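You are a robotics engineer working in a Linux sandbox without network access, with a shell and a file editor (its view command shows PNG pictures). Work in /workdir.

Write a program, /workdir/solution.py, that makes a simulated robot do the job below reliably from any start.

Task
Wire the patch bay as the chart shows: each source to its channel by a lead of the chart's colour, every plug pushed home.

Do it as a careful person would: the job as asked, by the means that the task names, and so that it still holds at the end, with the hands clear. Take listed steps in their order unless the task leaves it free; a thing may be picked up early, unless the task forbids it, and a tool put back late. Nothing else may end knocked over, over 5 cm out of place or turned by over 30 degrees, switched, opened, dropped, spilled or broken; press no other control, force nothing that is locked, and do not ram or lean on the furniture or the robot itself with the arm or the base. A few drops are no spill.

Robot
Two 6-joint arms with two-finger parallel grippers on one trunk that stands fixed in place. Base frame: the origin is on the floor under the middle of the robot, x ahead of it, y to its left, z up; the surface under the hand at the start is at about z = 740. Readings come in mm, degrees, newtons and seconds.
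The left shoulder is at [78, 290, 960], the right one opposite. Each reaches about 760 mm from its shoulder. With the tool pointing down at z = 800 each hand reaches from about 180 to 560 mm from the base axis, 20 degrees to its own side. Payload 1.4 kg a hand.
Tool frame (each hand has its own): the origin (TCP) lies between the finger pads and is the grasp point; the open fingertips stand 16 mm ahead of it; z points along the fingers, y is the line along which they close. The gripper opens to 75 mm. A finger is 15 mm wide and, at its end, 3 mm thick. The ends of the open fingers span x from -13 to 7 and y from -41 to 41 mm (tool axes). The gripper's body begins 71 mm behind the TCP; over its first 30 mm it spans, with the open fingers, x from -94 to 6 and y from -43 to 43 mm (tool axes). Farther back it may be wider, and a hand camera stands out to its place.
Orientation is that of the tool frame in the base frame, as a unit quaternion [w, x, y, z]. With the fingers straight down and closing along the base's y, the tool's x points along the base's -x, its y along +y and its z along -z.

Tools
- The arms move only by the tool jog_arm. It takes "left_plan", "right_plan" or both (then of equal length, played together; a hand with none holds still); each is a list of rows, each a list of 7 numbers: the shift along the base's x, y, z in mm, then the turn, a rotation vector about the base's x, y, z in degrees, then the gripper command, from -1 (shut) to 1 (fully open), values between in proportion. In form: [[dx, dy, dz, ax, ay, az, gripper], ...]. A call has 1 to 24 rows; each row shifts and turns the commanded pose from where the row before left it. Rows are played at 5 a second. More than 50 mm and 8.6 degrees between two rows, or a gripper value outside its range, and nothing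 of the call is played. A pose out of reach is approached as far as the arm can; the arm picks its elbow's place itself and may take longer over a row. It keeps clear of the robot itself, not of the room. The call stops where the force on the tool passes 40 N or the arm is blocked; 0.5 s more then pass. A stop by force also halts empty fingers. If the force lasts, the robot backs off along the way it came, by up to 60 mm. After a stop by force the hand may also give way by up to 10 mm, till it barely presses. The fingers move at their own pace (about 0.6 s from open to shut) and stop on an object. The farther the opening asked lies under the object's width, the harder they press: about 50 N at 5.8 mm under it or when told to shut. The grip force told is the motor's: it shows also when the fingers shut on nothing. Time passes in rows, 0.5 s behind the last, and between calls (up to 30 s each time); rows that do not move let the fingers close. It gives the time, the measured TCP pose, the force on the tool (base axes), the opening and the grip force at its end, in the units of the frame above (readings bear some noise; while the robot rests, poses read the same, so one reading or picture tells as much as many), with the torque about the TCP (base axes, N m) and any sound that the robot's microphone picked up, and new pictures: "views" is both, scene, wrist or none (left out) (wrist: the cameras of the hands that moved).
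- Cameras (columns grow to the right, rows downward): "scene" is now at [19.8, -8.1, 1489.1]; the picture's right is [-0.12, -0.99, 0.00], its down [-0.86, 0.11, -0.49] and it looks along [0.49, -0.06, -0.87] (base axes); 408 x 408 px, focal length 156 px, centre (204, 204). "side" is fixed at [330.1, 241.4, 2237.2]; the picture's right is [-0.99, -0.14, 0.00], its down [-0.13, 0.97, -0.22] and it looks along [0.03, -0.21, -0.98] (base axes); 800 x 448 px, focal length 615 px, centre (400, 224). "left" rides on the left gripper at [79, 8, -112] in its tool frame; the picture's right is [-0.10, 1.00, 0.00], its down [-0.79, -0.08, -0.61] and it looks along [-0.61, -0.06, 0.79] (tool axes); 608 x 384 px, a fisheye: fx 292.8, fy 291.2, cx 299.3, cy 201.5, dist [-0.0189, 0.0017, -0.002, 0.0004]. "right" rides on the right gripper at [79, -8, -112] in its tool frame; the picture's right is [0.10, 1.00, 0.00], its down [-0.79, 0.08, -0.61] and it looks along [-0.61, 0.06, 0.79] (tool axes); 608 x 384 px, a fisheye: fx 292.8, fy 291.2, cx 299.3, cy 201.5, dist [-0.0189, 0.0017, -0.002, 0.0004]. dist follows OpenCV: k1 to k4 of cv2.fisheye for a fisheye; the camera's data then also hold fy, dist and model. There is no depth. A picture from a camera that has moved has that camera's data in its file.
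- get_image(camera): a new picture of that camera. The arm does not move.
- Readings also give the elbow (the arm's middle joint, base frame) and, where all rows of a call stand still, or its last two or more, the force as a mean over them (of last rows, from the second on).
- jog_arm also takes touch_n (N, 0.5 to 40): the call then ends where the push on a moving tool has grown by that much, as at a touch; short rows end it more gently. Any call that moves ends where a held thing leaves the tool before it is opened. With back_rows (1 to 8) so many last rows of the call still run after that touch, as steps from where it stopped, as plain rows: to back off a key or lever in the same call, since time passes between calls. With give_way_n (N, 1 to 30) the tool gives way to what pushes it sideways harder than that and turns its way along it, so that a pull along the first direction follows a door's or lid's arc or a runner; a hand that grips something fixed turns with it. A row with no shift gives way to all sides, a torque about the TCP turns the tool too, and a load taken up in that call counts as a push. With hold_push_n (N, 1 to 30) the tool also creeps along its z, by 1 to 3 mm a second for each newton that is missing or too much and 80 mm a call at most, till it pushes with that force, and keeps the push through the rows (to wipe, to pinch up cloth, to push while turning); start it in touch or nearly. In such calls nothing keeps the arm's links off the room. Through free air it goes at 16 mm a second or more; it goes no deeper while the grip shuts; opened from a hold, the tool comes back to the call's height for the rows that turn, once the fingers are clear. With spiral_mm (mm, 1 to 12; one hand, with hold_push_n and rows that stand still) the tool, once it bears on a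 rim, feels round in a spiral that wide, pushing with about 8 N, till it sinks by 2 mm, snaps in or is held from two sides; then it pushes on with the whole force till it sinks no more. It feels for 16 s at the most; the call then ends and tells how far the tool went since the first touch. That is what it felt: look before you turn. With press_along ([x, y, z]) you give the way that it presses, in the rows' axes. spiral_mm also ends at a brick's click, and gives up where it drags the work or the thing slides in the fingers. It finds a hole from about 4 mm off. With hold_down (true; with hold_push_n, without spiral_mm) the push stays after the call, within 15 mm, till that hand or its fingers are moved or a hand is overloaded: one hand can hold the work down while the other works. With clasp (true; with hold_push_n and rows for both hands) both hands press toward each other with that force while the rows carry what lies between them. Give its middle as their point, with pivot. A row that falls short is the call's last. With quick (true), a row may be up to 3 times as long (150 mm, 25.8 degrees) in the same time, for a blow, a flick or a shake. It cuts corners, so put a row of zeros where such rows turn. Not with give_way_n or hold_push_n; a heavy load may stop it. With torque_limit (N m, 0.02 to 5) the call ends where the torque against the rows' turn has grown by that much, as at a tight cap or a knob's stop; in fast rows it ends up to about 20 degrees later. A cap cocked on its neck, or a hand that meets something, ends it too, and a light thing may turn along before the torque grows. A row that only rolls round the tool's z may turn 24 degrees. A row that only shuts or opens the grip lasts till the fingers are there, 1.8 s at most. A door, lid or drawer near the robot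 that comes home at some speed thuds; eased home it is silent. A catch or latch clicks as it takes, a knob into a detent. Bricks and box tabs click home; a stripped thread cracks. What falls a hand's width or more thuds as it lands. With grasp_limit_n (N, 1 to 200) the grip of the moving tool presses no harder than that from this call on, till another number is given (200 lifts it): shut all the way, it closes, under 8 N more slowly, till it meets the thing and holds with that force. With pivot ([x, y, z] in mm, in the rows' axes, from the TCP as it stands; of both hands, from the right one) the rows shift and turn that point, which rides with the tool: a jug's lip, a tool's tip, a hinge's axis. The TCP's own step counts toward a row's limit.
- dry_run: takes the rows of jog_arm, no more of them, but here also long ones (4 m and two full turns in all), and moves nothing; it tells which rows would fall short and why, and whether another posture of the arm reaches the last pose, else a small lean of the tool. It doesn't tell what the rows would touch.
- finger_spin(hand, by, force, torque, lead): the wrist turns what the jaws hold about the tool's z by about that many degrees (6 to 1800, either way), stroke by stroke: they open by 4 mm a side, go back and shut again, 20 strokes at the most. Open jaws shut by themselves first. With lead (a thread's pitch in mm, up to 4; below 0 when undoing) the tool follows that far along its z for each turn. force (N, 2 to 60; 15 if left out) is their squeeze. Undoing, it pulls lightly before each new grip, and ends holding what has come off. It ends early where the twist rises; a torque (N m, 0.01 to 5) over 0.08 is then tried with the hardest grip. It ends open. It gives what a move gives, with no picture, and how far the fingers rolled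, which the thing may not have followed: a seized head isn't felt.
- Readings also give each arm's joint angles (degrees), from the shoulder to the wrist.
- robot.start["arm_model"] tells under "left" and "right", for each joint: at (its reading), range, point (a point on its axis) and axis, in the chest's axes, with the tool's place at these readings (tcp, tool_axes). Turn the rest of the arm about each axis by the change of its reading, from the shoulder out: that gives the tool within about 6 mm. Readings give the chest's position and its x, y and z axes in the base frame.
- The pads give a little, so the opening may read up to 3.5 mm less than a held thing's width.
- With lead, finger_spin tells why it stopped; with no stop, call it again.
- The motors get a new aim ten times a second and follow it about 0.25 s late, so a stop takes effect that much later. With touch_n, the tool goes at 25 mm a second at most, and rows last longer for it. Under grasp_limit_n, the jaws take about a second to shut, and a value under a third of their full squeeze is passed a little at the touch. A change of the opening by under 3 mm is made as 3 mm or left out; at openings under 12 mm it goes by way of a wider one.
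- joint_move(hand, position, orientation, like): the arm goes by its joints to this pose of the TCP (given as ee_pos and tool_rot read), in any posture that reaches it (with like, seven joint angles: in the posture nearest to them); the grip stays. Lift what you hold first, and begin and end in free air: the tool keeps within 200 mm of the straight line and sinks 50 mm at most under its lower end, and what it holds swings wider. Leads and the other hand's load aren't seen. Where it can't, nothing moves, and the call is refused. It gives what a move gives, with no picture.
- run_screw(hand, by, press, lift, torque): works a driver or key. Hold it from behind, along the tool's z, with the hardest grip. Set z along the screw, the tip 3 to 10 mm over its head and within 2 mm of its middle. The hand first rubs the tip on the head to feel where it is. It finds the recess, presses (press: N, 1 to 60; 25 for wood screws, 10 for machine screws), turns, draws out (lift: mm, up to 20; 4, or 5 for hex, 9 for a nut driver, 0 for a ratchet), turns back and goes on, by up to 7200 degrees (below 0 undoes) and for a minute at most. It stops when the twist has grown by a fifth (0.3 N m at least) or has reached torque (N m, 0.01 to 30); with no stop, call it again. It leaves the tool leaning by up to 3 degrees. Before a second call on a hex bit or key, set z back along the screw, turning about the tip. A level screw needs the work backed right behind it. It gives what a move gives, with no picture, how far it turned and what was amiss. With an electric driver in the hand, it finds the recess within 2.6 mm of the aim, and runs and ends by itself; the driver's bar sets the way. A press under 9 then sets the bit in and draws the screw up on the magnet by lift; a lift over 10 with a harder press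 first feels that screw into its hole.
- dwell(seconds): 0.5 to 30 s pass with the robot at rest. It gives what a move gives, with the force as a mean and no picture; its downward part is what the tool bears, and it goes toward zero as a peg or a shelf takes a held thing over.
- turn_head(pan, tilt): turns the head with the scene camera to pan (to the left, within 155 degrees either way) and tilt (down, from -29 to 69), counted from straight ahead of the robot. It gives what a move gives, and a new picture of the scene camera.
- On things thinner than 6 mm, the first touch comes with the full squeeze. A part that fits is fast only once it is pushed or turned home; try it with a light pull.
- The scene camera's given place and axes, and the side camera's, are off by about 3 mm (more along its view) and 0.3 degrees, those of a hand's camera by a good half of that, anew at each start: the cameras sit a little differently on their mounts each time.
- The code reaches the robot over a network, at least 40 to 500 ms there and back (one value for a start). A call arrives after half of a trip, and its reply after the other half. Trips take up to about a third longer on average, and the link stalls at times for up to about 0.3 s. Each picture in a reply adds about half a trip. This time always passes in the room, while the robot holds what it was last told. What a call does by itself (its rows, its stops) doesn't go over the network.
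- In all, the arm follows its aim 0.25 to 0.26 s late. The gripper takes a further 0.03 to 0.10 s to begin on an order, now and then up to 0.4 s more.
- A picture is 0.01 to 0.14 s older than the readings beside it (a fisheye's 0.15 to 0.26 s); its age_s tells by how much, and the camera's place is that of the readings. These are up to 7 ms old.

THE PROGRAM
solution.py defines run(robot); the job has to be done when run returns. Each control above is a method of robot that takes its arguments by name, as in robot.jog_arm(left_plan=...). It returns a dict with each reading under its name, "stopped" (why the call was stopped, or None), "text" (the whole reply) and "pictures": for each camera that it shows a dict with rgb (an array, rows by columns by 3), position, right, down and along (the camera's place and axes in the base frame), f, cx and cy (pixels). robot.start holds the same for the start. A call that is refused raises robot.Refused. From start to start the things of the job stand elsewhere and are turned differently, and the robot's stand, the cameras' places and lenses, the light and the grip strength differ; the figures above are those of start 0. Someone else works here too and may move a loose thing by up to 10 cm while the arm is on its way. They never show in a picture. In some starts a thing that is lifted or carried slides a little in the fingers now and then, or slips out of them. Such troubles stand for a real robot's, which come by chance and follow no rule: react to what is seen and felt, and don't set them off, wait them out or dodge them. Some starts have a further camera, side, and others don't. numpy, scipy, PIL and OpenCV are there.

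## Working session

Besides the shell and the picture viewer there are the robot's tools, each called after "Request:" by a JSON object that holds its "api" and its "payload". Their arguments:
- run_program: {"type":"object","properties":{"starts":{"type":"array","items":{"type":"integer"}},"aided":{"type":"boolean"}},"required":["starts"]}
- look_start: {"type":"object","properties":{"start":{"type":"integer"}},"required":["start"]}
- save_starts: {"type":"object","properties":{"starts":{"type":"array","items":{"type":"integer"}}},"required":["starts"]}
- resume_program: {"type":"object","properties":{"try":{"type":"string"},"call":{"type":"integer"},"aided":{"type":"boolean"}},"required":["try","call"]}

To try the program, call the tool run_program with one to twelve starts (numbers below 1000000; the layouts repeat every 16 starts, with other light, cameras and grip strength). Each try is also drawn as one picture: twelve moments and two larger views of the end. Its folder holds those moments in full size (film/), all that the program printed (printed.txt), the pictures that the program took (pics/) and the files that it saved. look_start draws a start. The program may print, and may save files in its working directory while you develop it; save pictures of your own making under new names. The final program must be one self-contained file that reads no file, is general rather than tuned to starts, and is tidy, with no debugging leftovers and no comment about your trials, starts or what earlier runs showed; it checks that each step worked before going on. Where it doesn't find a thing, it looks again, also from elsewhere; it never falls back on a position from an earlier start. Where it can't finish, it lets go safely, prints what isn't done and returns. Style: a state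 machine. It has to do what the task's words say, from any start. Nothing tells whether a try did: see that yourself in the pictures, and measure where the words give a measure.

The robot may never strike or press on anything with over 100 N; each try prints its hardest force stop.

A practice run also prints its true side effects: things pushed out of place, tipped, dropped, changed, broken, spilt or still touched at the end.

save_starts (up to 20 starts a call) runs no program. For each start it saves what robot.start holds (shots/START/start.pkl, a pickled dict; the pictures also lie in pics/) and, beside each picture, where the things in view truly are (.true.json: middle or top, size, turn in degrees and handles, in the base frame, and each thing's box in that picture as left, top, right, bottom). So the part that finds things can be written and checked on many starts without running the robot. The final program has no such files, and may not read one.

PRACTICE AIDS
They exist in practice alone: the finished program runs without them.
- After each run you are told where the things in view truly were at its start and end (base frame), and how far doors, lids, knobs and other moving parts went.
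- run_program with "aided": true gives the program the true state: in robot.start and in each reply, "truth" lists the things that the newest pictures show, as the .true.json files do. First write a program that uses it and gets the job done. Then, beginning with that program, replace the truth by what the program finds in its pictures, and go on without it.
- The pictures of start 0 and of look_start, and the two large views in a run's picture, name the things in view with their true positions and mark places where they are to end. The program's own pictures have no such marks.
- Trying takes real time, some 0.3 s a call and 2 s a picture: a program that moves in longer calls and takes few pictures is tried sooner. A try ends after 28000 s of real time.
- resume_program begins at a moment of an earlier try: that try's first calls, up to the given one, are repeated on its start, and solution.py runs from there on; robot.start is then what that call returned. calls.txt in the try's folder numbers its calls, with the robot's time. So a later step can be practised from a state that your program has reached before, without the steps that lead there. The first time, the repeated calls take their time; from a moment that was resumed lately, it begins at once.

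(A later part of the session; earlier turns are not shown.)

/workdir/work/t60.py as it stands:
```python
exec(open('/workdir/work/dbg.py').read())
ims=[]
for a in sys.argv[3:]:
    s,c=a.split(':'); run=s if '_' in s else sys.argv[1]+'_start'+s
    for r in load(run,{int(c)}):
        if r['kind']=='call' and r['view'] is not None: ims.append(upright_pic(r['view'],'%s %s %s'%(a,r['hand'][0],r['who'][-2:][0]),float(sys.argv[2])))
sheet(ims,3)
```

View /workdir/runs/025_start487/film.png

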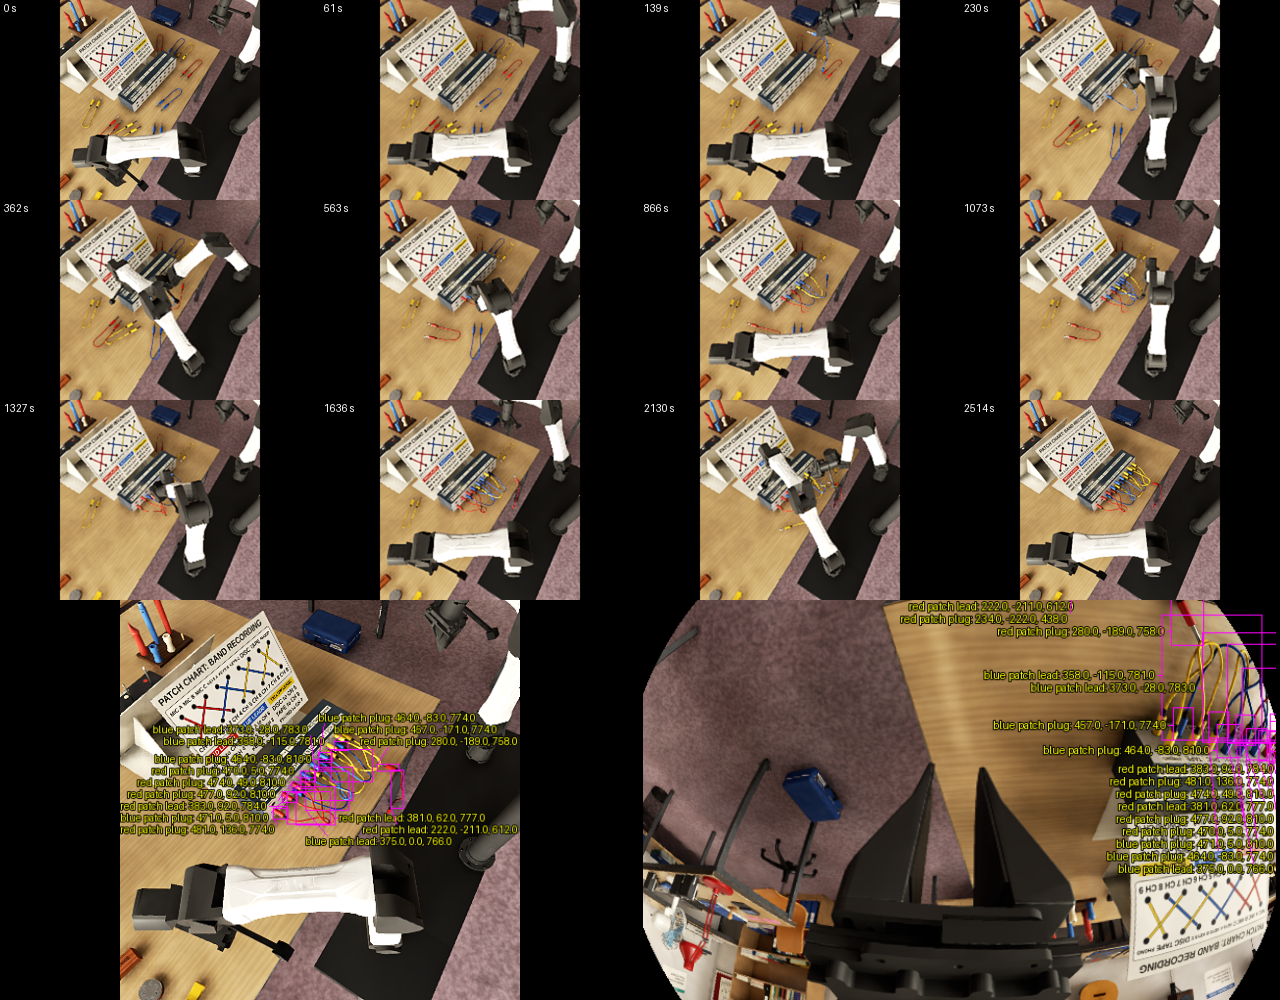

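```bash
cd /workdir && awk -F'[[ ]' '$2>=484 && $2<=514' runs/025_start487/out.txt | cut -c1-260; timeout 200 python3 work/t60.py 025 0.8 $(awk -F'[[ ]' '$2>=486 && $2<=513 && /PIC /{printf "487:%s ",$2}' runs/025_start487/out.txt)
```

```text
[484 1371s]   l check_state/release/grip [437.4  65.4 821.8] [-3.8 36.7 -0.2] lag [-0.2 -0.   0.1 -0.3 -0.  -0.2] F [1.55, -1.55, -0.16] w 21.2   
[485 1374s]   l check_state/release/follow [414.8  70.2 898.3] [-3.2 37.3 -0.1] lag [ 0.4 -0.8 -1.6  1.2  0.8  0.6] F [0.64, 0.96, -2.9] w 21.2 PIC  
[485 1374s] DEPTH 2 30.748165651157535
[485 1374s] STATE plan_state
[485 1374s] MOVE L2l-47 right red SHIFT from (171,-274,127) grip (20, 7, -140.0) cost 8.0 land (-89,332,62) cpu 3.2
[485 1374s] STATE pick_state
[486 1382s]   l step_aside/travel/move/follow [ 299.6  481.5 1011.1] [15.6 15.  -0.5] lag [-0.1  0.9 -0.7  0.4 -0.3 -0.7] F [-3.8, -4.2, -2.6] w 21.2   
[487 1388s]   r pick_state/travel/move/follow [ 627.3 -315.1  808. ] [-16.2  20.4   6.6] lag [ 0.3  1.1  1.4 -1.2  0.5  0.6] F [0.35, -0.09, 1.93] w 49.3 PIC  
[488 1390s]   r pick_state/pick/shut_at/settle [ 613.6 -320.6  779.5] [-17.3  21.3   7.2] lag [-0.3  2.1 -0.6  0.1 -0.8 -0.8] F [0.6, -0.1, 1.6] w 49.3   
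[489 1392s]   r pick/shut_at/move/follow [ 611.3 -319.3  762.5] [-17.2  20.7   7.2] lag [ 0.3  2.3 -0.8 -0.1 -0.6  0.9] F [-1.5, -2.0, 3.8] w 49.3   
[490 1393s]   r pick_state/pick/shut_at/press [ 614.4 -317.7  763.6] [-19.6  21.    8.3] lag [ 0.3  2.   0.4  0.4 -0.4 -0.8] F [4.4, -0.2, 5.6] w 49.3   
[491 1396s]   r pick_state/pick/shut_at/grip [ 611.8 -321.2  760.6] [-19.5  21.    7.3] lag [ 0.4  2.1 -0.3  0.6 -1.3 -0.4] F [1.15, -1.09, 3.47] w 12.2 PIC  
[491 1396s] BOTTOM [-8.7  1.7 -1.3] pitch -21.3 yaw -179.7 q 0.80 slid -1.5
[492 1398s]   r pick_state/pick/follow/feel_way [ 619.4 -323.6  805.7] [-17.4  20.4   6.9] lag [-0.3  1.9 -2.4  1.3 -0.8 -0.7] F [-10.52, 1.26, 0.07] w 12.2 PIC  
[492 1398s] PICKED red [ 613.1 -318.8  747.6] 123 (20, 7, -140.0) w 12.2 [-6.6  1.8 -1.2] pitch -18.6 yaw -179.2 q 0.79 bite 4.6
[492 1398s] STATE shift_state
[493 1400s]   r carry/move/follow/feel_way [ 618.9 -323.8  812.7] [-17.2  20.2   7. ] lag [-0.3 -1.4 -2.3  1.8 -0.5 -0.7] F [3.5, 0.2, -2.2] w 12.2   
[494 1402s]   r carry/move/follow/feel_way [ 610.6 -326.   873.1] [-16.4  22.8   6.1] lag [ 0.3 -0.8 -0.8  0.2  0.4 -0.4] F [8.7, -0.7, 0.2] w 12.2   
[495 1403s]   r carry/move/follow/feel_way [ 580.5 -325.5  905.7] [-16.1  24.8   5.5] lag [ 0.3 -0.9  0.5 -1.1  0.5 -0.9] F [7.1, -0.7, 1.5] w 12.2   
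[496 1404s]   r carry/move/follow/feel_way [ 542.  -325.8  941.6] [-14.4  29.6   4.8] lag [ 0.3 -0.5  0.2 -1.2  0.7 -0.9] F [4.4, -0.2, 1.8] w 12.2   
[497 1405s]   r carry/move/follow/feel_way [ 500.3 -327.6  986. ] [-12.7  36.    3.8] lag [ 0.2 -0.1  0.5 -0.9  0.5 -1. ] F [4.4, -0.4, 2.7] w 12.2   
[498 1410s]   r shift_state/carry/move/follow [ 254.8 -110.6 1120.4] [44.5 52.4  0.5] lag [ 0.1 -0.1  0.4 -2.5 -0.5 -1.4] F [1.4, 0.7, 3.3] w 12.2   
[499 1416s]   r shift_state/carry/move/follow [ 286.7   10.5 1031. ] [54.7 53.8 -0. ] lag [ 0.1  0.7  0.5 -1.3 -0.4 -0.6] F [0.02, 0.03, 2.02] w 12.2   
[500 1421s]   r shift_state/lay/move/follow [ 318.  -230.2  803.5] [115.6  23.4   0.6] lag [-0.4  0.7 -1.  -0.6  0.8 -0.9] F [-4.0, 0.2, 1.1] w 12.2   
[501 1423s]   r shift_state/put_down/move/follow [ 316.  -230.7  758.8] [115.7  23.6   0.7] lag [-0.3  1.4  0.3 -1.6 -0.7 -0.6] F [-0.2, -0.3, 5.6] w 12.2   
[502 1424s]   r shift_state/put_down [ 316.9 -228.8  758.6] [117.4  24.2  -0.1] lag [-0.  -0.   0.1 -0.2 -0.   0.1] F [1.0, -0.5, 2.3] w 12.2   
[503 1426s]   r shift_state/put_down/grip [ 317.  -229.1  758.6] [117.5  24.2  -0.2] lag [ 0.  -0.   0.1 -0.2 -0.   0.2] F [0.86, -0.1, 0.33] w 26.1   
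[504 1428s]   r shift_state/put_down/follow/feel_way [ 321.4 -230.3  805.8] [115.8  23.3  -0.5] lag [ 0.5 -1.1 -1.   0.7  0.9  1.1] F [-0.5, -0.2, -2.3] w 26.1   
[505 1429s]   r travel/move/follow/feel_way [ 332.7 -229.1  864.2] [115.2  22.2  -2.8] lag [ 0.2 -0.5 -0.6  2.1  0.6  0.3] F [-0.9, -0.1, -0.6] w 26.1   
[506 1430s]   r travel/move/follow/feel_way [ 324.7 -218.7  909.5] [107.2  20.4  -1.1] lag [ 0.6 -0.8  0.5 -0.8  1.   2.4] F [3.6, 0.8, 0.7] w 26.1   
[507 1433s]   r travel/move/follow/feel_way [ 333.1 -162.2  913.5] [64.4  8.4 -0.6] lag [ 0.2  1.1 -1.4  1.2  1.1  2.2] F [-3.0, -1.6, -0.2] w 26.1   
[508 1435s]   r travel/move/follow/feel_way [ 338.1 -114.3  920.5] [24.7 -2.6 -0.3] lag [ 0.   1.3 -1.6  1.2 -0.9  0.9] F [-4.4, -3.2, -1.4] w 26.1   
[509 1437s]   r travel/move/follow/feel_way [343.1 -84.6 925.7] [-0.8 -9.7 -0.2] lag [-0.5  1.2 -1.2  0.8 -0.9  0.2] F [-5.6, -3.05, -1.36] w 0.0 PIC  
[509 1437s] LEADS y(702,264,-71)/(741,277,-71) r(492,373,23) y(486,-336,96)/(450,-337,93) r(274,-218,-29)
[510 1441s]   r look_from/travel/move/follow [ 342.9 -228.   925.7] [ 0.  -9.3 -0.3] lag [-0.3 -0.9  0.  -0.1  0.5 -0.7] F [4.74, 1.1, 0.4] w 0.0 PIC  
[510 1441s] LEADS y(702,264,-71)/(741,277,-71) r(492,373,23) y(472,-336,93)/(436,-336,92) r(268,-205,-20)
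[511 1446s]   r look_from/travel/move/follow [ 339.4 -210.8  924.5] [35.3 -9.1 -0.6] lag [ 0.2 -0.9 -0.1  0.1  0.5 -0.7] F [4.48, 1.48, 0.28] w 0.0 PIC  
[511 1446s] LEADS y(702,264,-71)/(741,277,-71) r(492,373,23) y(473,-335,92)/(437,-336,92)
[511 1446s] STATE plan_state
[511 1446s] MOVE L2l-47 left red  from (4,399,26) grip (42.0, 0, 0) cost 3.0 land (-89,332,62) cpu 0.7
[511 1446s] STATE pick_state
[512 1451s]   r step_aside/travel/move/follow [ 299.1 -482.5 1006.9] [-14.6  15.    0.1] lag [ 0.   1.1 -1.8 -0.1 -0.4 -0.3] F [-1.7, 3.9, -3.1] w 0.0   
[513 1455s]   l pick_state/travel/move/follow [488.4 375.3 803.9] [23.7 42.3  0.4] lag [ 0.3  1.5  0.4 -0.8  0.7  0.7] F [0.02, 0.82, 2.72] w 28.1 PIC  
[513 1455s] PRINT PICK: the red plug isn't where it was
[513 1455s] STATE recover_state
[514 1457s]   l recover_state/relax [489.2 375.9 804.8] [24.7 42.6 -0. ] lag [ 0.1  0.1  0.1 -0.2  0.1  0.1] F [1.4, 0.2, -0.1] w 28.1   
```

View /workdir/work/m.png

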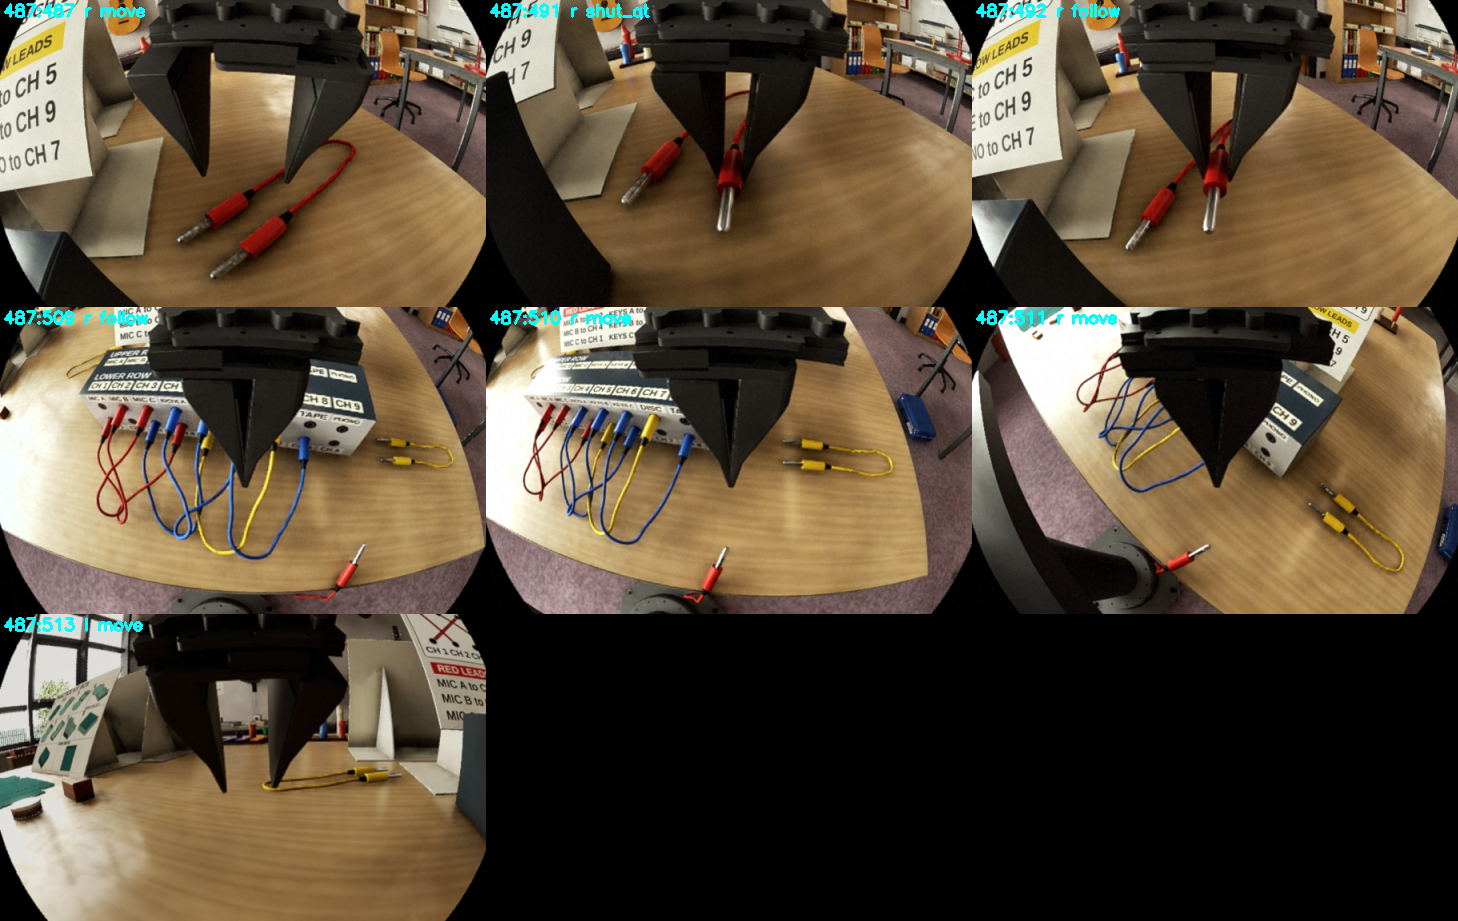

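```bash
cd /workdir && sed -n 135,272p src/j_plan.py
```

```text
            cost = grip.cost + max(1 - room / 10, 0) + 2 * np.clip(1 - finger_clearance(plug, grip, around) / 6, 0, 1.5)
            cost += sum(0.7 + 1.5 * (old.grip is grip) for old in self.failed_holds if old.arm is arm and old.plug.gap(plug) < 25)
            best = cheapest([best, Hold(cost, arm, plug, grip)])
        return best

    def plugging_hold(self, arm, plug, around=NOWHERE):
        """The best way for an arm to take a plug so that it can be plugged in."""
        across = np.clip((100 - arm.side * plug.centre[1]) / 50, 0, 6)
        failed = sum(old.arm is arm and old.grip is None and old.plug.gap(plug) < 60 for old in self.failed_holds)
        shift = Hold(self.SHIFT_COST + across + 4 * failed, arm, plug, None)
        return cheapest([self.best_hold(arm, plug, PLUGGING_GRIPS, around), shift])

    def holds(self, lead):
        """The best holds on a loose lead for each arm and side of the landing; the cord's bend should face that side."""
        holds = collections.defaultdict(lambda: NO_HOLD if lead.plugs else Hold(self.SHIFT_COST, None, None, None))
        for (plug, other), arm in itertools.product(zip(lead.plugs, lead.plugs[::-1]), self.arms):
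            hold, bend = self.plugging_hold(arm, plug, self.surroundings(plug)), np.cross(plug.axis, other.centre - plug.centre)[2]
            for side in (1, -1):
                cost = hold.cost + (side * bend <= 0) + 2 * (other is plug)
                holds[arm, side] = cheapest([holds[arm, side], hold._replace(cost=cost)])
        return holds

    # -- the order of work

    def second_move(self, lead):
        """The move that brings the free plug of a lead in a jack to its own jack."""
        plug, jack = lead.plugs[0], sum(self.wire_of(lead.jack).jacks) - lead.jack
        holds = {arm: self.plugging_hold(arm, plug, self.surroundings(plug)) for arm in self.arms}
        return cheapest((Move(stance.cost + holds[stance.arm].cost, lead, stance, holds[stance.arm], None)
                         for stance in self.stances(jack, self.filled)), NO_MOVE)

    def first_move(self):
        """The move that begins the cheapest order of all the wires that are left."""
        stock = []
        for colour in COLOURS:
            known = self.loose(colour)
            known = known[:max(sum(len(lead.plugs) == 2 for lead in known), self.wanted(colour))]
            stock += known + [Lead(colour, []) for _ in range(self.wanted(colour) - len(known))]
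        holds, loops = {lead: self.holds(lead) for lead in stock}, {wire: self.loop(wire) for wire in self.chart}

        @functools.cache
        def landing(jack, side, shape):
            """A landing, the arms that can make it, what it costs each arm to pick up, and how it clashes."""
            (x, y, yaw, drawn), wire = shape, self.wire_of(jack)
            y = JACKS[jack, 1] + side * y
            x += np.interp(abs(y), (BAY_LENGTH / 2 - 30, BAY_LENGTH / 2 + 30), (0, 22))     # further from the table's edge
            plug = Plug(wire.colour, self.bay([x, y, PLUG_RADIUS]), self.bay.axes @ heading(side * yaw))
            lying = [Plug(plug.colour, plug.centre - (drawn + swing) * plug.axis, heading(plug.yaw + side * swing))
                     for swing in (-12, 4, 20)]
            half = self.half_plugged(jack, lying[1])
            picks = {arm: self.brink(half) + np.mean([self.plugging_hold(arm, each).cost for each in lying]) for arm in self.arms}
            clashes = {lead: max(clash(half, lead), clash(loops[wire], lead)) for lead in stock}
            clashes.update({other: clash(half, loops[other]) for other in self.chart})
            return plug, [arm for arm in self.arms if self.hanging(arm, USUAL_HOLD, plug.tip, 35)], picks, clashes

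        stances = functools.cache(self.stances)

        @functools.cache
        def routes(wires):
            """The ways to do one of the wires that are left, whichever lead is used."""
            done = [wire for wire in self.chart if wire not in wires and wire not in self.dropped]
            filled, found = frozenset(self.filled).union(*(wire.jacks for wire in done)), []
            for wire, order, side, shape in itertools.product(wires, (1, -1), (1, -1), self.LANDINGS):
                first, second = wire.jacks[::order]
                plug, able, picks, clashes = landing(first, side, shape)
                cost = min((stance.cost + picks[stance.arm] for stance in stances(second, filled | {first})), default=np.inf)
                best = {stance.arm: stance for stance in stances(first, filled)[::-1] if stance.arm in able}
                if best and cost < np.inf:
                    found.append((cost + sum(clashes[other] for other in done), wire, side, plug, clashes, best.values()))
            return found

        @functools.cache
        def plan(wires, leads):
            best = NO_MOVE if wires else NO_MOVE._replace(cost=0.0)
            for cost, wire, side, plug, clashes, options in routes(wires):
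                cost += sum(map(clashes.get, leads))
                for lead in leads:
                    if lead.colour == wire.colour:
                        rest = cost - clashes[lead] + plan(wires - {wire}, leads - {lead}).cost
                        for stance in options:
                            hold = holds[lead][stance.arm, side]
                            if rest + stance.cost + hold.cost < best.cost:
                                best = Move(rest + stance.cost + hold.cost, lead, stance, hold, plug)
            return best

        return plan(frozenset(self.wires_with(0)), frozenset(stock))

    # -- shifting a lead to where it can be taken

    def spots(self, lead, taken, taker):
        """Ways to lay a lead, best first, in which an arm can pick up the plug by which it was taken.

        Its other end stays where it is if the cord allows that; if not, a loose lead is laid along the lane.
        """
        others, spots = [other for other in self.leads + self.loops if other is not lead], []
        ends = [plug for plug in lead.plugs if plug is not taken]
        end = jack_plug(self.bay, lead.jack, lead.colour) if lead.jack is not None else (ends or [None])[0]
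        places = [(x, y) for x in (-135, -115, -95) for y in range(-420, 421, 30)]
        places += [(x, side * y) for x in range(-60, 141, 40) for y in range(270, 421, 30) for side in (1, -1)]
        for (x, y), yaw in itertools.product(places, range(-120, 121, 20)):
            plug = Plug(lead.colour, self.bay([x, y, PLUG_RADIUS]), self.bay.axes @ heading(yaw))
            alone = Lead(lead.colour, [plug])
            if (end is not None and np.linalg.norm(plug.boot - 60 * plug.axis - end.boot + 60 * end.axis) < 140
                    and not nearness(alone.points, Lead(lead.colour, [end]).points, 28)):
                laid, cost = Lead(lead.colour, [plug], cord_between(plug, end), lead.jack), 0.0
            elif lead.jack is None and abs(yaw) >= 40 and x <= -100:
                back = -np.sign(yaw)
                last = Plug(lead.colour, self.bay([self.LANE + 10, y + back * 290, PLUG_RADIUS]), back * self.bay.axes[:, 1])
                laid, cost = Lead(lead.colour, [plug, last], cord_between(plug, last)), 2.0
            else:
                continue
            pose = PLUGGING_GRIPS[0].on(plug)
            room = min(taker.room(pose), taker.room(self.hover(pose)))
            if room > 3 and self.hand_clearance(pose) > 12:
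                cost += sum(clash(alone, other) + (0.5 if other.plugs else 0.04) * clash(laid, other) for other in others)
                spots.append((cost + self.brink(laid) + 2 * max(1 - room / 15, 0) + plug.gap(taken) / 400, laid))
        return sorted(spots, key=lambda spot: spot[0])

    def best_spot(self, arm, held, spots):
        """The first of the spots that an arm can serve with a plug held so."""
        for cost, laid in spots:
            pose = pose_for(held, laid.plugs[0])
            if (min(arm.room(pose), arm.room(pose.nudged(45 * UP))) > 3 and self.hand_clearance(pose) > 12
                    and all(self.hanging(arm, held, last.tip, 35) for last in laid.plugs[1:])):
                return cost, laid
        return np.inf, None

    def hold_for_shift(self, move):
        """The best way to take a lead so that it can be laid down again within better reach."""
        holds = []
        for plug in move.lead.plugs:
            spots = self.spots(move.lead, plug, move.stance.arm)
            for arm, flipped in itertools.product(self.arms, (False, True)):
                grips = [grip for grip in PLAIN_GRIPS if (abs(grip.swing) > 90) == flipped]
                hold = self.best_hold(arm, plug, grips, self.surroundings(plug))
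                if hold.grip:
                    holds.append(hold._replace(cost=hold.cost + self.best_spot(arm, hold.grip.held(plug.colour), spots)[0]))
        return cheapest(holds, NO_HOLD)
```

```bash
cd /workdir && L=""; for d in runs/025_*; do s=${d##*start}; for c in $(awk -F'[[ ]' '/STATE shift_state/{f=1} f&&/look_from|travel/&&/PIC /{print $2; f=0}' $d/out.txt); do L="$L $s:$c"; done; done; echo $L; sed -i 's/sheet(ims,3)/sheet(ims,max(3,int(2.4\/float(sys.argv[2]))))/' work/t60.py; timeout 550 python3 work/t60.py 025 0.6 $L
```

```text
480:183 480:512 480:698 481:110 481:677 481:743 483:652 484:579 484:783 485:626 487:509 487:659 488:408 488:479 488:673 490:450 490:711 491:678 492:626 492:774 494:414 494:646 495:531 495:645
```

View /workdir/work/m.png

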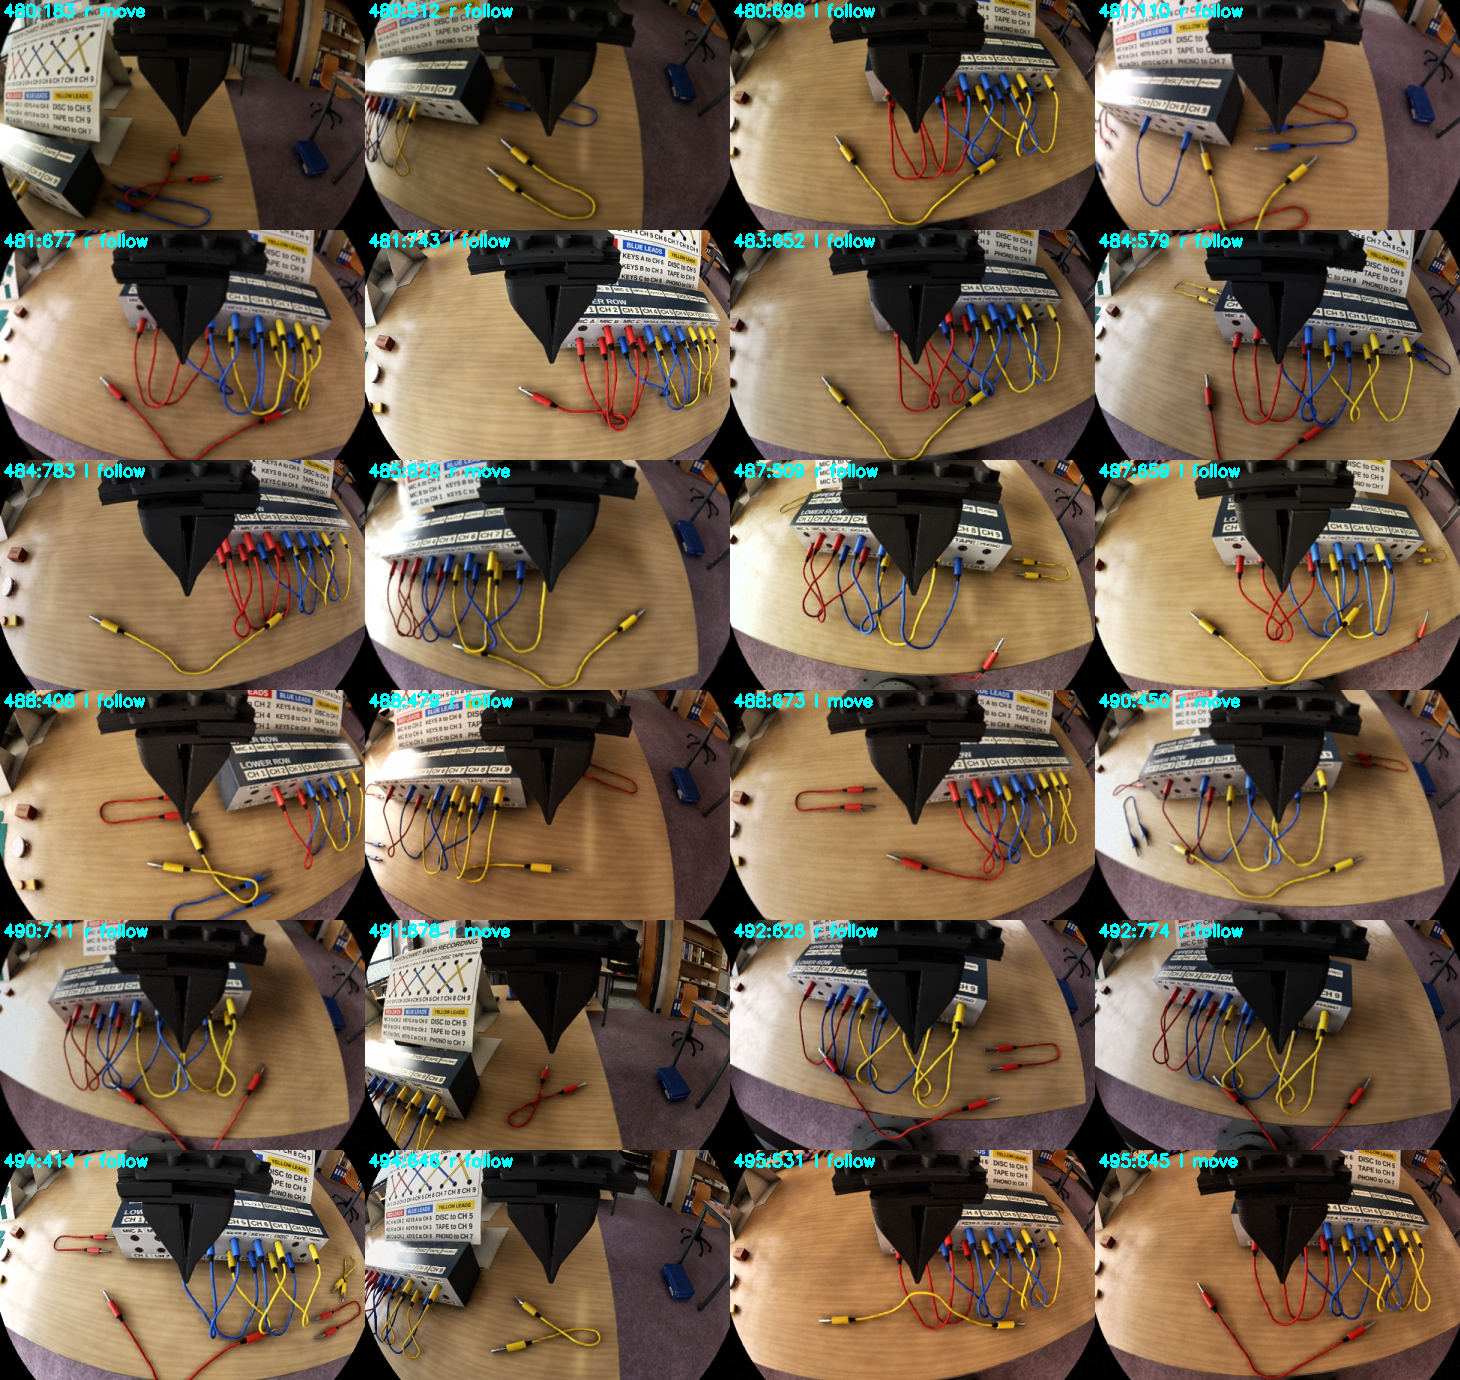

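```bash
cd /workdir && grep -h "SHIFT" runs/02[2-5]_*/out.txt | grep MOVE | sed 's/.*grip (\([^)]*\)).*/\1/' | awk -F', ' '{if ($3>90||$3<-90) f++; else n++} END{print f,n}'; awk -F'[[ ]' '$2>=501 && $2<=508 || $2>=524 && $2<=537 || $2>=566 && $2<=576' runs/025_start484/out.txt | grep -v LEADS | cut -c1-330
```

```text
9 38
[501 1340s]   r view_jack/travel/move/follow [ 385.5 -199.4  900.8] [ 0.2 41.7  0.1] lag [-0.2  0.7  1.1 -1.4  0.5  0.4] F [-0.31, -0.74, 2.06] w 20.4 PIC  
[501 1340s] DEPTH 8 30.28441561646281
[501 1340s] STATE plan_state
[501 1340s] MOVE L8r+0 right blue  from (10,-297,88) grip (42.0, 0, -20) cost 0.6 land (-90,-332,-62) cpu 0.8
[501 1340s] STATE pick_state
[502 1348s]   r pick_state/travel/move/follow [ 497.6 -437.5  806.2] [67.8 41.8  0.2] lag [-0.1  1.5  0.5 -0.2 -0.8 -0. ] F [0.32, -0.72, 1.56] w 36.4 PIC  
[503 1350s]   r pick_state/pick/shut_at/settle [ 489.6 -446.3  776. ] [67.1 42.2 -1.2] lag [-0.5  1.5  0.3 -0.3  0.8 -0.5] F [-0.2, 0.2, 1.9] w 36.4   
[504 1352s]   r pick/shut_at/move/follow [ 486.2 -444.9  757.7] [66.5 41.9 -0. ] lag [ 0.3  2.1 -0.  -0.3  0.7  0.3] F [-4.2, 1.6, 5.8] w 36.4   
[505 1353s]   r pick_state/pick/shut_at/press [ 486.6 -445.2  757.7] [66.6 41.8 -0.2] lag [ 0.2  2.1  0.6 -0.4  0.3  0.5] F [-0.2, -1.4, 5.8] w 36.4   
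[506 1354s]   r pick_state/pick/shut_at/grip [ 492.4 -448.   757.7] [66.2 41.9 -1.7] lag [0.2 2.2 0.4 0.6 0.5 0.3] F [-1.53, 0.21, 4.99] w 12.6 PIC  
[506 1354s] BOTTOM [ 9.6  2.9 -0.5] pitch 2.3 yaw -1.0 q 0.63 slid 10.0
[507 1356s]   r pick_state/pick/grip [ 493.3 -448.9  759.2] [66.4 41.9 -2.1] lag [0.3 2.4 0.5 0.6 0.5 0.4] F [1.12, -1.04, 0.66] w 36.7   ["right hand out of reach, approached as far as the arm can: row 1 (row 1: the arm can't take that pose from this posture; short by 0.0 mm and 3.0 degrees)"]
[507 1356s] PRINT PICK: the right arm: the arm can't take that pose from this posture
[507 1356s] STATE recover_state
[508 1358s]   r recover_state/relax [ 491.3 -447.7  759.8] [65.  42.3 -3.8] lag [ 0.2  2.5 -4.9  5.3  0.5 -0.1] F [3.4, -3.5, 0.9] w 36.7   
[524 1399s]   r pick_state/travel/move/follow [ 542.8 -443.2  799.5] [73.2 44.3 -4.1] lag [  0.1   6.8 -10.2   8.5   1.3  -0.8] F [0.51, 0.17, 1.2] w 28.0 PIC  
[525 1402s]   r pick_state/pick/shut_at/settle [ 526.4 -446.7  758.9] [70.8 43.9 -2. ] lag [ 1.   4.8 -9.1  7.5  3.   0.6] F [2.6, -1.8, 0.2] w 28.0   
[526 1404s]   r pick_state/pick/shut_at/settle [ 538.6 -455.9  787.9] [72.3 41.2 -3. ] lag [1.  3.8 0.4 0.1 1.  1. ] F [-2.8, 0.3, 1.2] w 28.0   
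[527 1406s]   r pick/shut_at/move/follow [ 536.8 -453.8  770. ] [72.2 41.7 -1.9] lag [ 1.   3.2  1.3 -0.6 -0.6  0.9] F [-4.2, 1.3, 0.9] w 28.0   
[528 1407s]   r pick_state/pick/shut_at/press [ 539.9 -457.4  769.5] [71.6 41.9 -3. ] lag [ 0.   3.2 -0.4  0.5  1.5  0.4] F [-5.3, 3.9, 0.7] w 28.0   
[529 1409s]   r pick_state/pick/shut_at/grip [ 534.8 -460.   772.2] [71.3 41.5 -1.8] lag [ 0.3  3.2  0.4 -0.4  0.9  0.5] F [-5.06, 3.6, 1.14] w 0.0 PIC  
[530 1411s]   r pick_state/pick/shut_at/grip [ 535.1 -458.6  773.3] [71.6 41.6 -1.7] lag [ 0.2  3.1  0.7 -0.8  0.9  0.6] F [-1.17, 1.23, 0.31] w 28.0   
[530 1411s] PRINT PICK: the fingers didn't close on the plug alone
[530 1411s] STATE recover_state
[531 1412s]   r recover_state/relax [ 540.9 -464.   783.9] [70.5 40.9 -2.4] lag [ 0.1  0.4  2.  -0.6  0.  -0. ] F [-1.4, 2.2, -0.8] w 28.0   
[532 1413s]   r recover_state/relax [ 544.4 -465.3  785.5] [70.4 40.8 -3.1] lag [-0.  -0.1  0.7 -0.1  0.  -0.1] F [-0.9, 0.2, -1.8] w 28.0   
[533 1415s]   r recover_state/grip [ 544.3 -465.2  785.6] [70.4 40.8 -3.1] lag [-0.  -0.1  0.8 -0.1  0.  -0.1] F [-0.95, 1.27, -2.14] w 28.0   
[534 1417s]   r recover_state/follow [ 563.2 -463.3  870.8] [71.  40.6 -6.4] lag [ 0.  -1.6  9.4 -1.3 -0.4  0.3] F [-6.6, 4.0, -0.8] w 28.0   
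[535 1418s]   r look_from/travel/move/follow [ 572.9 -479.2  892. ] [ 69.6  40.2 -11. ] lag [ 0.2 -3.9  9.7 -0.3 -0.4 -0.8] F [1.0, 0.4, -2.3] w 0.0   ['right hand out of reach, approached as far as the arm can: row 2 (row 2: joint 4 at its end (1 is at the shoulder); short by 11.0 mm and 1.0 degrees)']
[535 1418s] PRINT RECOVER: the right arm: joint 4 at its end (1 is at the shoulder)
[535 1418s] STATE recover_state
[536 1419s]   r recover_state/relax [ 575.  -488.7  892. ] [ 70.2  39.8 -13.1] lag [ 0.8 -0.9  2.2  0.7 -0.3  0. ] F [0.2, -0.2, -2.3] w 0.0   ["right hand out of reach, approached as far as the arm can: row 4 (row 4: the arm can't take that pose from this posture; short by 4.0 mm and 0.0 degrees)"]
[536 1419s] PRINT RECOVER: the right arm: the arm can't take that pose from this posture
[536 1419s] STATE recover_state
[537 1421s]   r recover_state/relax [ 571.9 -488.1  896.2] [ 70.7  39.8 -16.2] lag [  0.3  10.2 -19.8  11.9   0.1   0.2] F [0.9, 0.3, -2.6] w 0.0   
[566 1491s]   r travel/move/follow/feel_way [350.5  86.8 910.6] [44.4 16.6 -6.7] lag [ 0.4 -2.5  6.7 -5.  -2.6  1.6] F [0.8, -0.6, -1.1] w 26.3   
[567 1492s]   r travel/move/follow/feel_way [355.2  52.  921.3] [36.7  9.4 -7.1] lag [-0.3 -2.3  9.6 -7.7 -3.   3.3] F [-5.1, -5.3, -1.3] w 26.3   
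[568 1493s]   r travel/move/follow/feel_way [364.4  17.3 942.3] [24.7  5.7 -6.1] lag [ 0.2 -6.2 13.4 -9.6 -3.7  3.9] F [-2.1, -2.4, -2.1] w 26.3   
[569 1494s]   r travel/move/follow/feel_way [363.6 -12.  942.3] [14.9  0.5 -5.1] lag [ 0.2 -6.1 12.8 -8.8 -3.7  3.7] F [5.5, 5.8, 0.9] w 26.3   ['right hand out of reach, approached as far as the arm can: row 2 (row 2: joint 4 at its end (1 is at the shoulder); short by 6.0 mm and 3.0 degrees)']
[569 1494s] PRINT SHIFT: the right arm: joint 4 at its end (1 is at the shoulder)
[569 1494s] STATE recover_state
[570 1495s]   r recover_state/relax [363.1 -11.3 942.7] [14.5  0.3 -4.9] lag [ 0.2 -5.  10.5 -7.3 -2.6  2.6] F [5.6, 5.1, 1.2] w 26.3   ['right hand out of reach, approached as far as the arm can: row 2 (row 2: joint 4 at its end (1 is at the shoulder); short by 6.0 mm and 1.0 degrees)']
[570 1495s] PRINT RECOVER: the right arm: joint 4 at its end (1 is at the shoulder)
[570 1495s] STATE recover_state
[571 1496s]   r recover_state/relax [363.8 -11.9 943.3] [14.5  0.5 -4.8] lag [ 0.3 -3.8  8.3 -5.7 -2.1  2.2] F [6.4, 6.1, 1.9] w 26.3   ['right hand out of reach, approached as far as the arm can: row 2 (row 2: joint 4 at its end (1 is at the shoulder); short by 4.0 mm and 1.0 degrees)']
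[571 1496s] PRINT RECOVER: the right arm: joint 4 at its end (1 is at the shoulder)
[571 1496s] STATE recover_state
[572 1497s]   r recover_state/relax [364.1 -13.  944. ] [14.5  0.7 -5.3] lag [ 0.2 -2.9  6.5 -4.6 -2.2  1.7] F [4.9, 4.8, 1.1] w 26.3   ['right hand out of reach, approached as far as the arm can: row 2 (row 2: joint 4 at its end (1 is at the shoulder); short by 3.0 mm and 1.0 degrees)']
[572 1497s] PRINT RECOVER: the right arm: joint 4 at its end (1 is at the shoulder)
[572 1497s] STATE recover_state
[573 1498s]   r recover_state/relax [364.8 -16.8 945. ] [15.3  0.9 -6. ] lag [ 0.2 -1.3  3.3 -2.7 -2.1  1.9] F [3.8, 5.0, 0.9] w 26.3   ['right hand out of reach, approached as far as the arm can: row 3 (row 3: joint 4 at its end (1 is at the shoulder); short by 4.0 mm and 1.0 degrees)']
[573 1498s] PRINT RECOVER: the right arm: joint 4 at its end (1 is at the shoulder)
[573 1498s] STATE recover_state
[574 1500s]   r recover_state/relax [366.8 -23.2 949.2] [16.8  1.8 -7.5] lag [ 0.1  0.6 -0.1 -0.5 -2.2  1.8] F [6.6, 7.4, 2.0] w 26.3   ['right hand out of reach, approached as far as the arm can: row 5 (row 5: joint 4 at its end (1 is at the shoulder); short by 4.0 mm and 1.0 degrees)']
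[574 1500s] PRINT RECOVER: the right arm: joint 4 at its end (1 is at the shoulder)
[574 1500s] STATE recover_state
[575 1502s]   r recover_state/relax [370.4 -30.2 952. ] [18.6  2.4 -9.5] lag [ 0.   0.5 -0.4 -0.2 -2.1  1.9] F [4.6, 4.8, 1.4] w 26.3   
[576 1503s]   r recover_state/relax [374.1 -35.6 955.6] [ 20.5   3.1 -11.1] lag [ 0.   0.5 -0.1 -0.1 -1.8  2. ] F [6.2, 6.6, 1.3] w 26.3   
```

```bash
cd /workdir && awk -F'[[ ]' '$2>=158 && $2<=161 || $2>=629 && $2<=632' runs/025_start488/out.txt | grep -v "LEADS\|STATE" | cut -c1-330; awk -F'[[ ]' '$2>=421 && $2<=441' runs/025_start491/out.txt | grep -v "LEADS\|STATE"| cut -c1-330; awk -F'[[ ]' '$2>=634 && $2<=640' runs/025_start492/out.txt | grep -v "LEADS\|STATE" | cut -c1-330
```

```text
[158 467s]   l pick/shut_at/move/follow [381.2 191.4 753.5] [-96.   41.6  -0.9] lag [ 0.6  1.4  0.7 -2.4 -1.3  1.2] F [-1.2, 2.2, 7.2] w 28.1   
[159 468s]   l pick_state/pick/shut_at/press [381.2 189.5 754.9] [-95.5  42.7  -1. ] lag [ 0.1  1.5  0.5 -0.5  1.5  0.7] F [-0.4, 0.7, 5.5] w 28.1   
[160 470s]   l pick_state/pick/shut_at/grip [388.5 189.3 754.8] [-95.4  42.7   0.8] lag [0.1 1.5 0.5 0.4 1.4 0.7] F [-0.24, 0.15, 4.87] w 11.9 PIC  
[160 470s] BOTTOM [ 8.8  0.3 -3. ] pitch 0.9 yaw -0.2 q 0.78 slid 8.8
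[161 472s]   l pick_state/pick/grip [380.5 189.6 755.9] [-95.4  42.7  -1.2] lag [ 0.1  1.6  0.5 -0.8  1.5  0.6] F [0.32, 0.88, 2.08] w 27.5   ["left hand out of reach, approached as far as the arm can: row 1 (row 1: the arm can't take that pose from this posture; short by 0.0 mm and 3.0 degrees)"]
[161 472s] PRINT PICK: the left arm: the arm can't take that pose from this posture
[629 1700s]   l look_from/travel/move/follow [350.2 110.  928.8] [ -0.9 -10.5  -0.2] lag [-0.2  1.3  0.2  0.2 -0.9  0.7] F [-4.83, 3.23, -1.38] w 0.0 PIC  
[629 1700s] MATE U3 PLAN ['(-151,206,76)']
[629 1700s] MOVE L1l+0 left red  from (-151,206,76) grip (42.0, 14, -30) cost 3.6  cpu 0.0
[630 1706s]   l pick_state/travel/move/follow [298.  112.7 804.1] [47.2 42.5 13.4] lag [-0.6  0.6  1.7 -1.7  0.6  0.6] F [0.22, 0.05, 1.61] w 41.2 PIC  
[631 1709s]   l pick_state/pick/shut_at/settle [290.8 116.2 776.3] [48.8 43.2 14.2] lag [-0.8  1.2  1.6 -2.3  0.1 -0.1] F [-0.1, 0.1, 1.9] w 41.2   
[632 1710s]   l pick_state/pick/shut_at/settle [288.4 118.8 777.6] [48.  43.4 15.7] lag [ 0.  -1.1  1.8 -0.1 -1.7  1.4] F [2.3, -2.2, -2.1] w 41.2   ["left hand out of reach, approached as far as the arm can: row 1 (row 1: the arm would meet the robot's body; short by 12.0 mm and 2.0 degrees)"]
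[632 1710s] PRINT PICK: the left arm: the arm would meet the robot's body
[421 1138s]   r enter/move/follow/feel_way [383.4 -67.7 822.8] [ 2.7 40.  -0.2] lag [-0.1  1.1  0.4 -1.  -0.6 -0.2] F [-0.74, 0.71, 2.37] w 11.9 PIC  
[422 1141s]   r enter_state/enter/settle [397.1 -73.1 820.4] [ 0.6 39.2 -0.2] lag [ 0.1  1.3 -1.4  1.  -0.2 -0.3] F [-3.92, -2.78, 0.57] w 11.9 PIC  
[422 1141s] TIP 1 [-10.9  -7.   -7. ] held [ 2.  -0.6  0.2] pitch 1.0 yaw -0.6 q 0.73 dir [ 0.1 -3.2] bay [ 471.3 -198.   793.3] -0.1
[423 1144s]   r enter_state/enter/settle [401.7 -65.3 826.1] [ 0.9 40.9 -0.7] lag [-0.3  1.1 -1.   0.5 -0.6 -0.3] F [-3.87, -2.68, 0.27] w 11.9 PIC  
[423 1144s] TIP 1 [-4.5  0.2  0.7] held [ 2.3 -0.6  0.2] pitch 1.3 yaw -0.6 q 0.74 dir [0.6 0.3] bay [ 470.6 -197.3  793.6] 0.0
[424 1146s]   r enter_state/enter [411.6 -66.8 826. ] [ 1.2 40.9 -0.8] lag [-0.2  1.2 -1.2  0.7 -0.5 -0.1] F [-4.1, -2.7, 0.4] w 11.9   
[425 1148s]   r enter_state/enter/press [417.9 -64.7 823.3] [ 1.4 39.8  0.5] lag [-0.8  0.4 -2.1 -4.4  3.1 -0.3] F [-7.24, -2.69, -1.65] w 11.9 PIC  
[425 1148s] TIP 1 [15.2  0.2 -0.3] held [ 2.7 -0.6  0.1] pitch 1.3 yaw -0.7 q 0.72 dir [0.5 0.3] bay [ 467.9 -196.1  790.3] 0.5
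[426 1154s]   l seat/hold_bay/move/follow [524.6   0.2 881.9] [-92.5  39.3  -3.8] lag [ 0.5 -6.6 13.1 -8.8  1.8  1.5] F [-6.6, 3.8, -1.5] w 0.0   
[427 1154s]   l seat/hold_bay/move/follow [528.7  -1.9 889.8] [-92.3  39.9  -2.9] lag [  0.5  -8.1  17.7 -10.5   1.5   1.1] F [-3.2, 2.3, 0.9] w 0.0   ["left hand out of reach, approached as far as the arm can: row 1 (row 1: the arm can't take that pose from this posture; short by 4.0 mm and 1.0 degrees)"]
[427 1154s] PRINT SEAT: the left arm: the arm can't take that pose from this posture
[428 1156s]   r recover_state/let_go_bay/relax [418.8 -65.6 823.3] [ 2.4 39.9 -0.2] lag [-0.1  0.  -0.1 -0.1  0.3  0.1] F [0.1, -0.7, 0.5] w 11.9   
[429 1157s]   r recover_state/let_go_bay/relax [420.  -65.9 823.9] [ 1.8 40.3 -0.1] lag [-0.  0. -0. -0. -0. -0.] F [1.2, 1.5, -1.1] w 11.9   
[430 1158s]   l recover_state/let_go_bay/relax [527.7  -1.2 889.4] [-92.3  39.8  -3.3] lag [  0.5  -9.   19.6 -11.9   1.5   1.1] F [-1.0, 0.6, 1.6] w 0.0   ["left hand out of reach, approached as far as the arm can: row 1 (row 1: the arm can't take that pose from this posture; short by 4.0 mm and 0.0 degrees)"]
[430 1158s] PRINT RECOVER: the left arm: the arm can't take that pose from this posture
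[431 1159s]   r recover_state/let_go_bay/relax [420.  -66.  823.9] [ 1.9 40.2 -0.2] lag [0. 0. 0. 0. 0. 0.] F [0.52, 1.1, -0.18] w 11.9   
[432 1160s]   r recover_state/let_go_bay/relax [420.  -66.  823.9] [ 1.9 40.2 -0.2] lag [0. 0. 0. 0. 0. 0.] F [0.27, 1.42, -0.36] w 11.9   
[433 1162s]   l recover_state/let_go_bay/relax [527.5  -1.4 889.5] [-92.3  39.7  -3.3] lag [ 0.3 -5.8 12.5 -7.5  0.9  0.6] F [-0.6, 0.2, 0.8] w 0.0   ["left hand out of reach, approached as far as the arm can: row 3 (row 3: the arm can't take that pose from this posture; short by 3.0 mm and 0.0 degrees)"]
[433 1162s] PRINT RECOVER: the left arm: the arm can't take that pose from this posture
[434 1163s]   r recover_state/let_go_bay/relax [420.  -66.  823.9] [ 1.9 40.2 -0.2] lag [0. 0. 0. 0. 0. 0.] F [0.31, 1.2, -0.4] w 11.9   
[435 1164s]   r recover_state/let_go_bay/relax [420.  -66.  823.9] [ 1.9 40.2 -0.2] lag [0. 0. 0. 0. 0. 0.] F [0.69, 0.87, -0.25] w 11.9   
[436 1166s]   l recover_state/let_go_bay/relax [525.7   2.  885.1] [-91.5  39.2  -4.7] lag [ 0.3 -0.6  0.2 -0.7  0.2  0.1] F [-0.1, 0.6, -0.1] w 0.0   
[437 1166s]   l recover_state/let_go_bay/relax [525.6   2.  884.9] [-91.4  39.2  -4.7] lag [ 0.2 -0.4  0.2 -0.6  0.1  0.1] F [0.4, -0.8, 0.3] w 0.0   ["left hand out of reach, approached as far as the arm can: row 1 (row 1: the arm can't take that pose from this posture; short by 4.0 mm and 1.0 degrees)"]
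[437 1166s] PRINT RECOVER: the left arm: the arm can't take that pose from this posture
[438 1168s]   r recover_state/let_go_bay/relax [420.  -66.  823.9] [ 1.9 40.2 -0.2] lag [0. 0. 0. 0. 0. 0.] F [0.5, 1.14, -0.66] w 11.9   
[439 1169s]   r recover_state/let_go_bay/relax [420.  -66.  823.9] [ 1.9 40.2 -0.2] lag [0. 0. 0. 0. 0. 0.] F [0.06, 1.13, -0.72] w 11.9   
[440 1171s]   l recover_state/let_go_bay/relax [524.2   2.6 885.8] [-91.7  39.1  -4.8] lag [ 0.1  0.9 -2.   0.   0.1  0.1] F [-1.6, 0.9, -0.5] w 0.0   
[441 1172s]   l recover_state/let_go_bay/relax [522.1   1.8 890.8] [-91.   39.5  -5.3] lag [-0.   2.5 -4.   1.4  0.2 -0.1] F [-3.5, 0.9, 0.2] w 0.0   
[634 1714s]   l pick_state/travel/move/follow [ 269.1 -239.5  801.3] [-76.7  42.    1.8] lag [ 0.4  1.9 -0.2 -0.1 -0.8  0.2] F [0.71, -0.74, 2.26] w 28.0 PIC  
[635 1717s]   l pick_state/pick/shut_at/settle [ 272.4 -243.7  777. ] [-73.9  43.   -0. ] lag [ 0.3  2.3 -1.2  0.7 -1.   1. ] F [-0.1, -0.1, 3.0] w 28.0   
[636 1720s]   l pick_state/pick/shut_at/settle [ 280.1 -239.8  773.8] [-72.9  41.8  -0.1] lag [ 0.5  2.1  0.  -0.2 -1.1  0.8] F [1.1, 1.3, 2.4] w 28.0   
[637 1721s]   l pick/shut_at/move/follow [ 278.8 -241.2  763.3] [-74.2  41.9   0. ] lag [ 0.7  2.6  0.4 -1.3 -0.4 -0.2] F [1.2, 0.8, 4.1] w 28.0   
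[638 1722s]   l pick_state/pick/shut_at/press [ 277.5 -245.2  765.7] [-74.7  43.   -0.6] lag [ 0.5  3.   0.2  1.4  0.4 -0.5] F [-1.2, 4.1, 6.0] w 28.0   
[639 1724s]   l pick_state/pick/shut_at/grip [ 274.2 -246.5  765. ] [-75.5  43.   -0.9] lag [ 0.3  2.9  0.3  1.4  1.  -0.3] F [-1.83, 3.83, 7.04] w 12.6 PIC  
[639 1724s] BOTTOM [-5.9  2.6 -2.3] pitch 2.4 yaw -0.8 q 0.83 slid -5.9
[640 1726s]   l pick_state/pick/grip [ 275.9 -247.   767.4] [-75.5  43.3  -0.6] lag [ 0.4  3.1  0.3  1.5  0.9 -0.3] F [-0.14, 0.82, 0.44] w 28.3   ["left hand out of reach, approached as far as the arm can: row 1 (row 1: the arm can't take that pose from this posture; short by 0.0 mm and 4.0 degrees)"]
[640 1726s] PRINT PICK: the left arm: the arm can't take that pose from this posture
```

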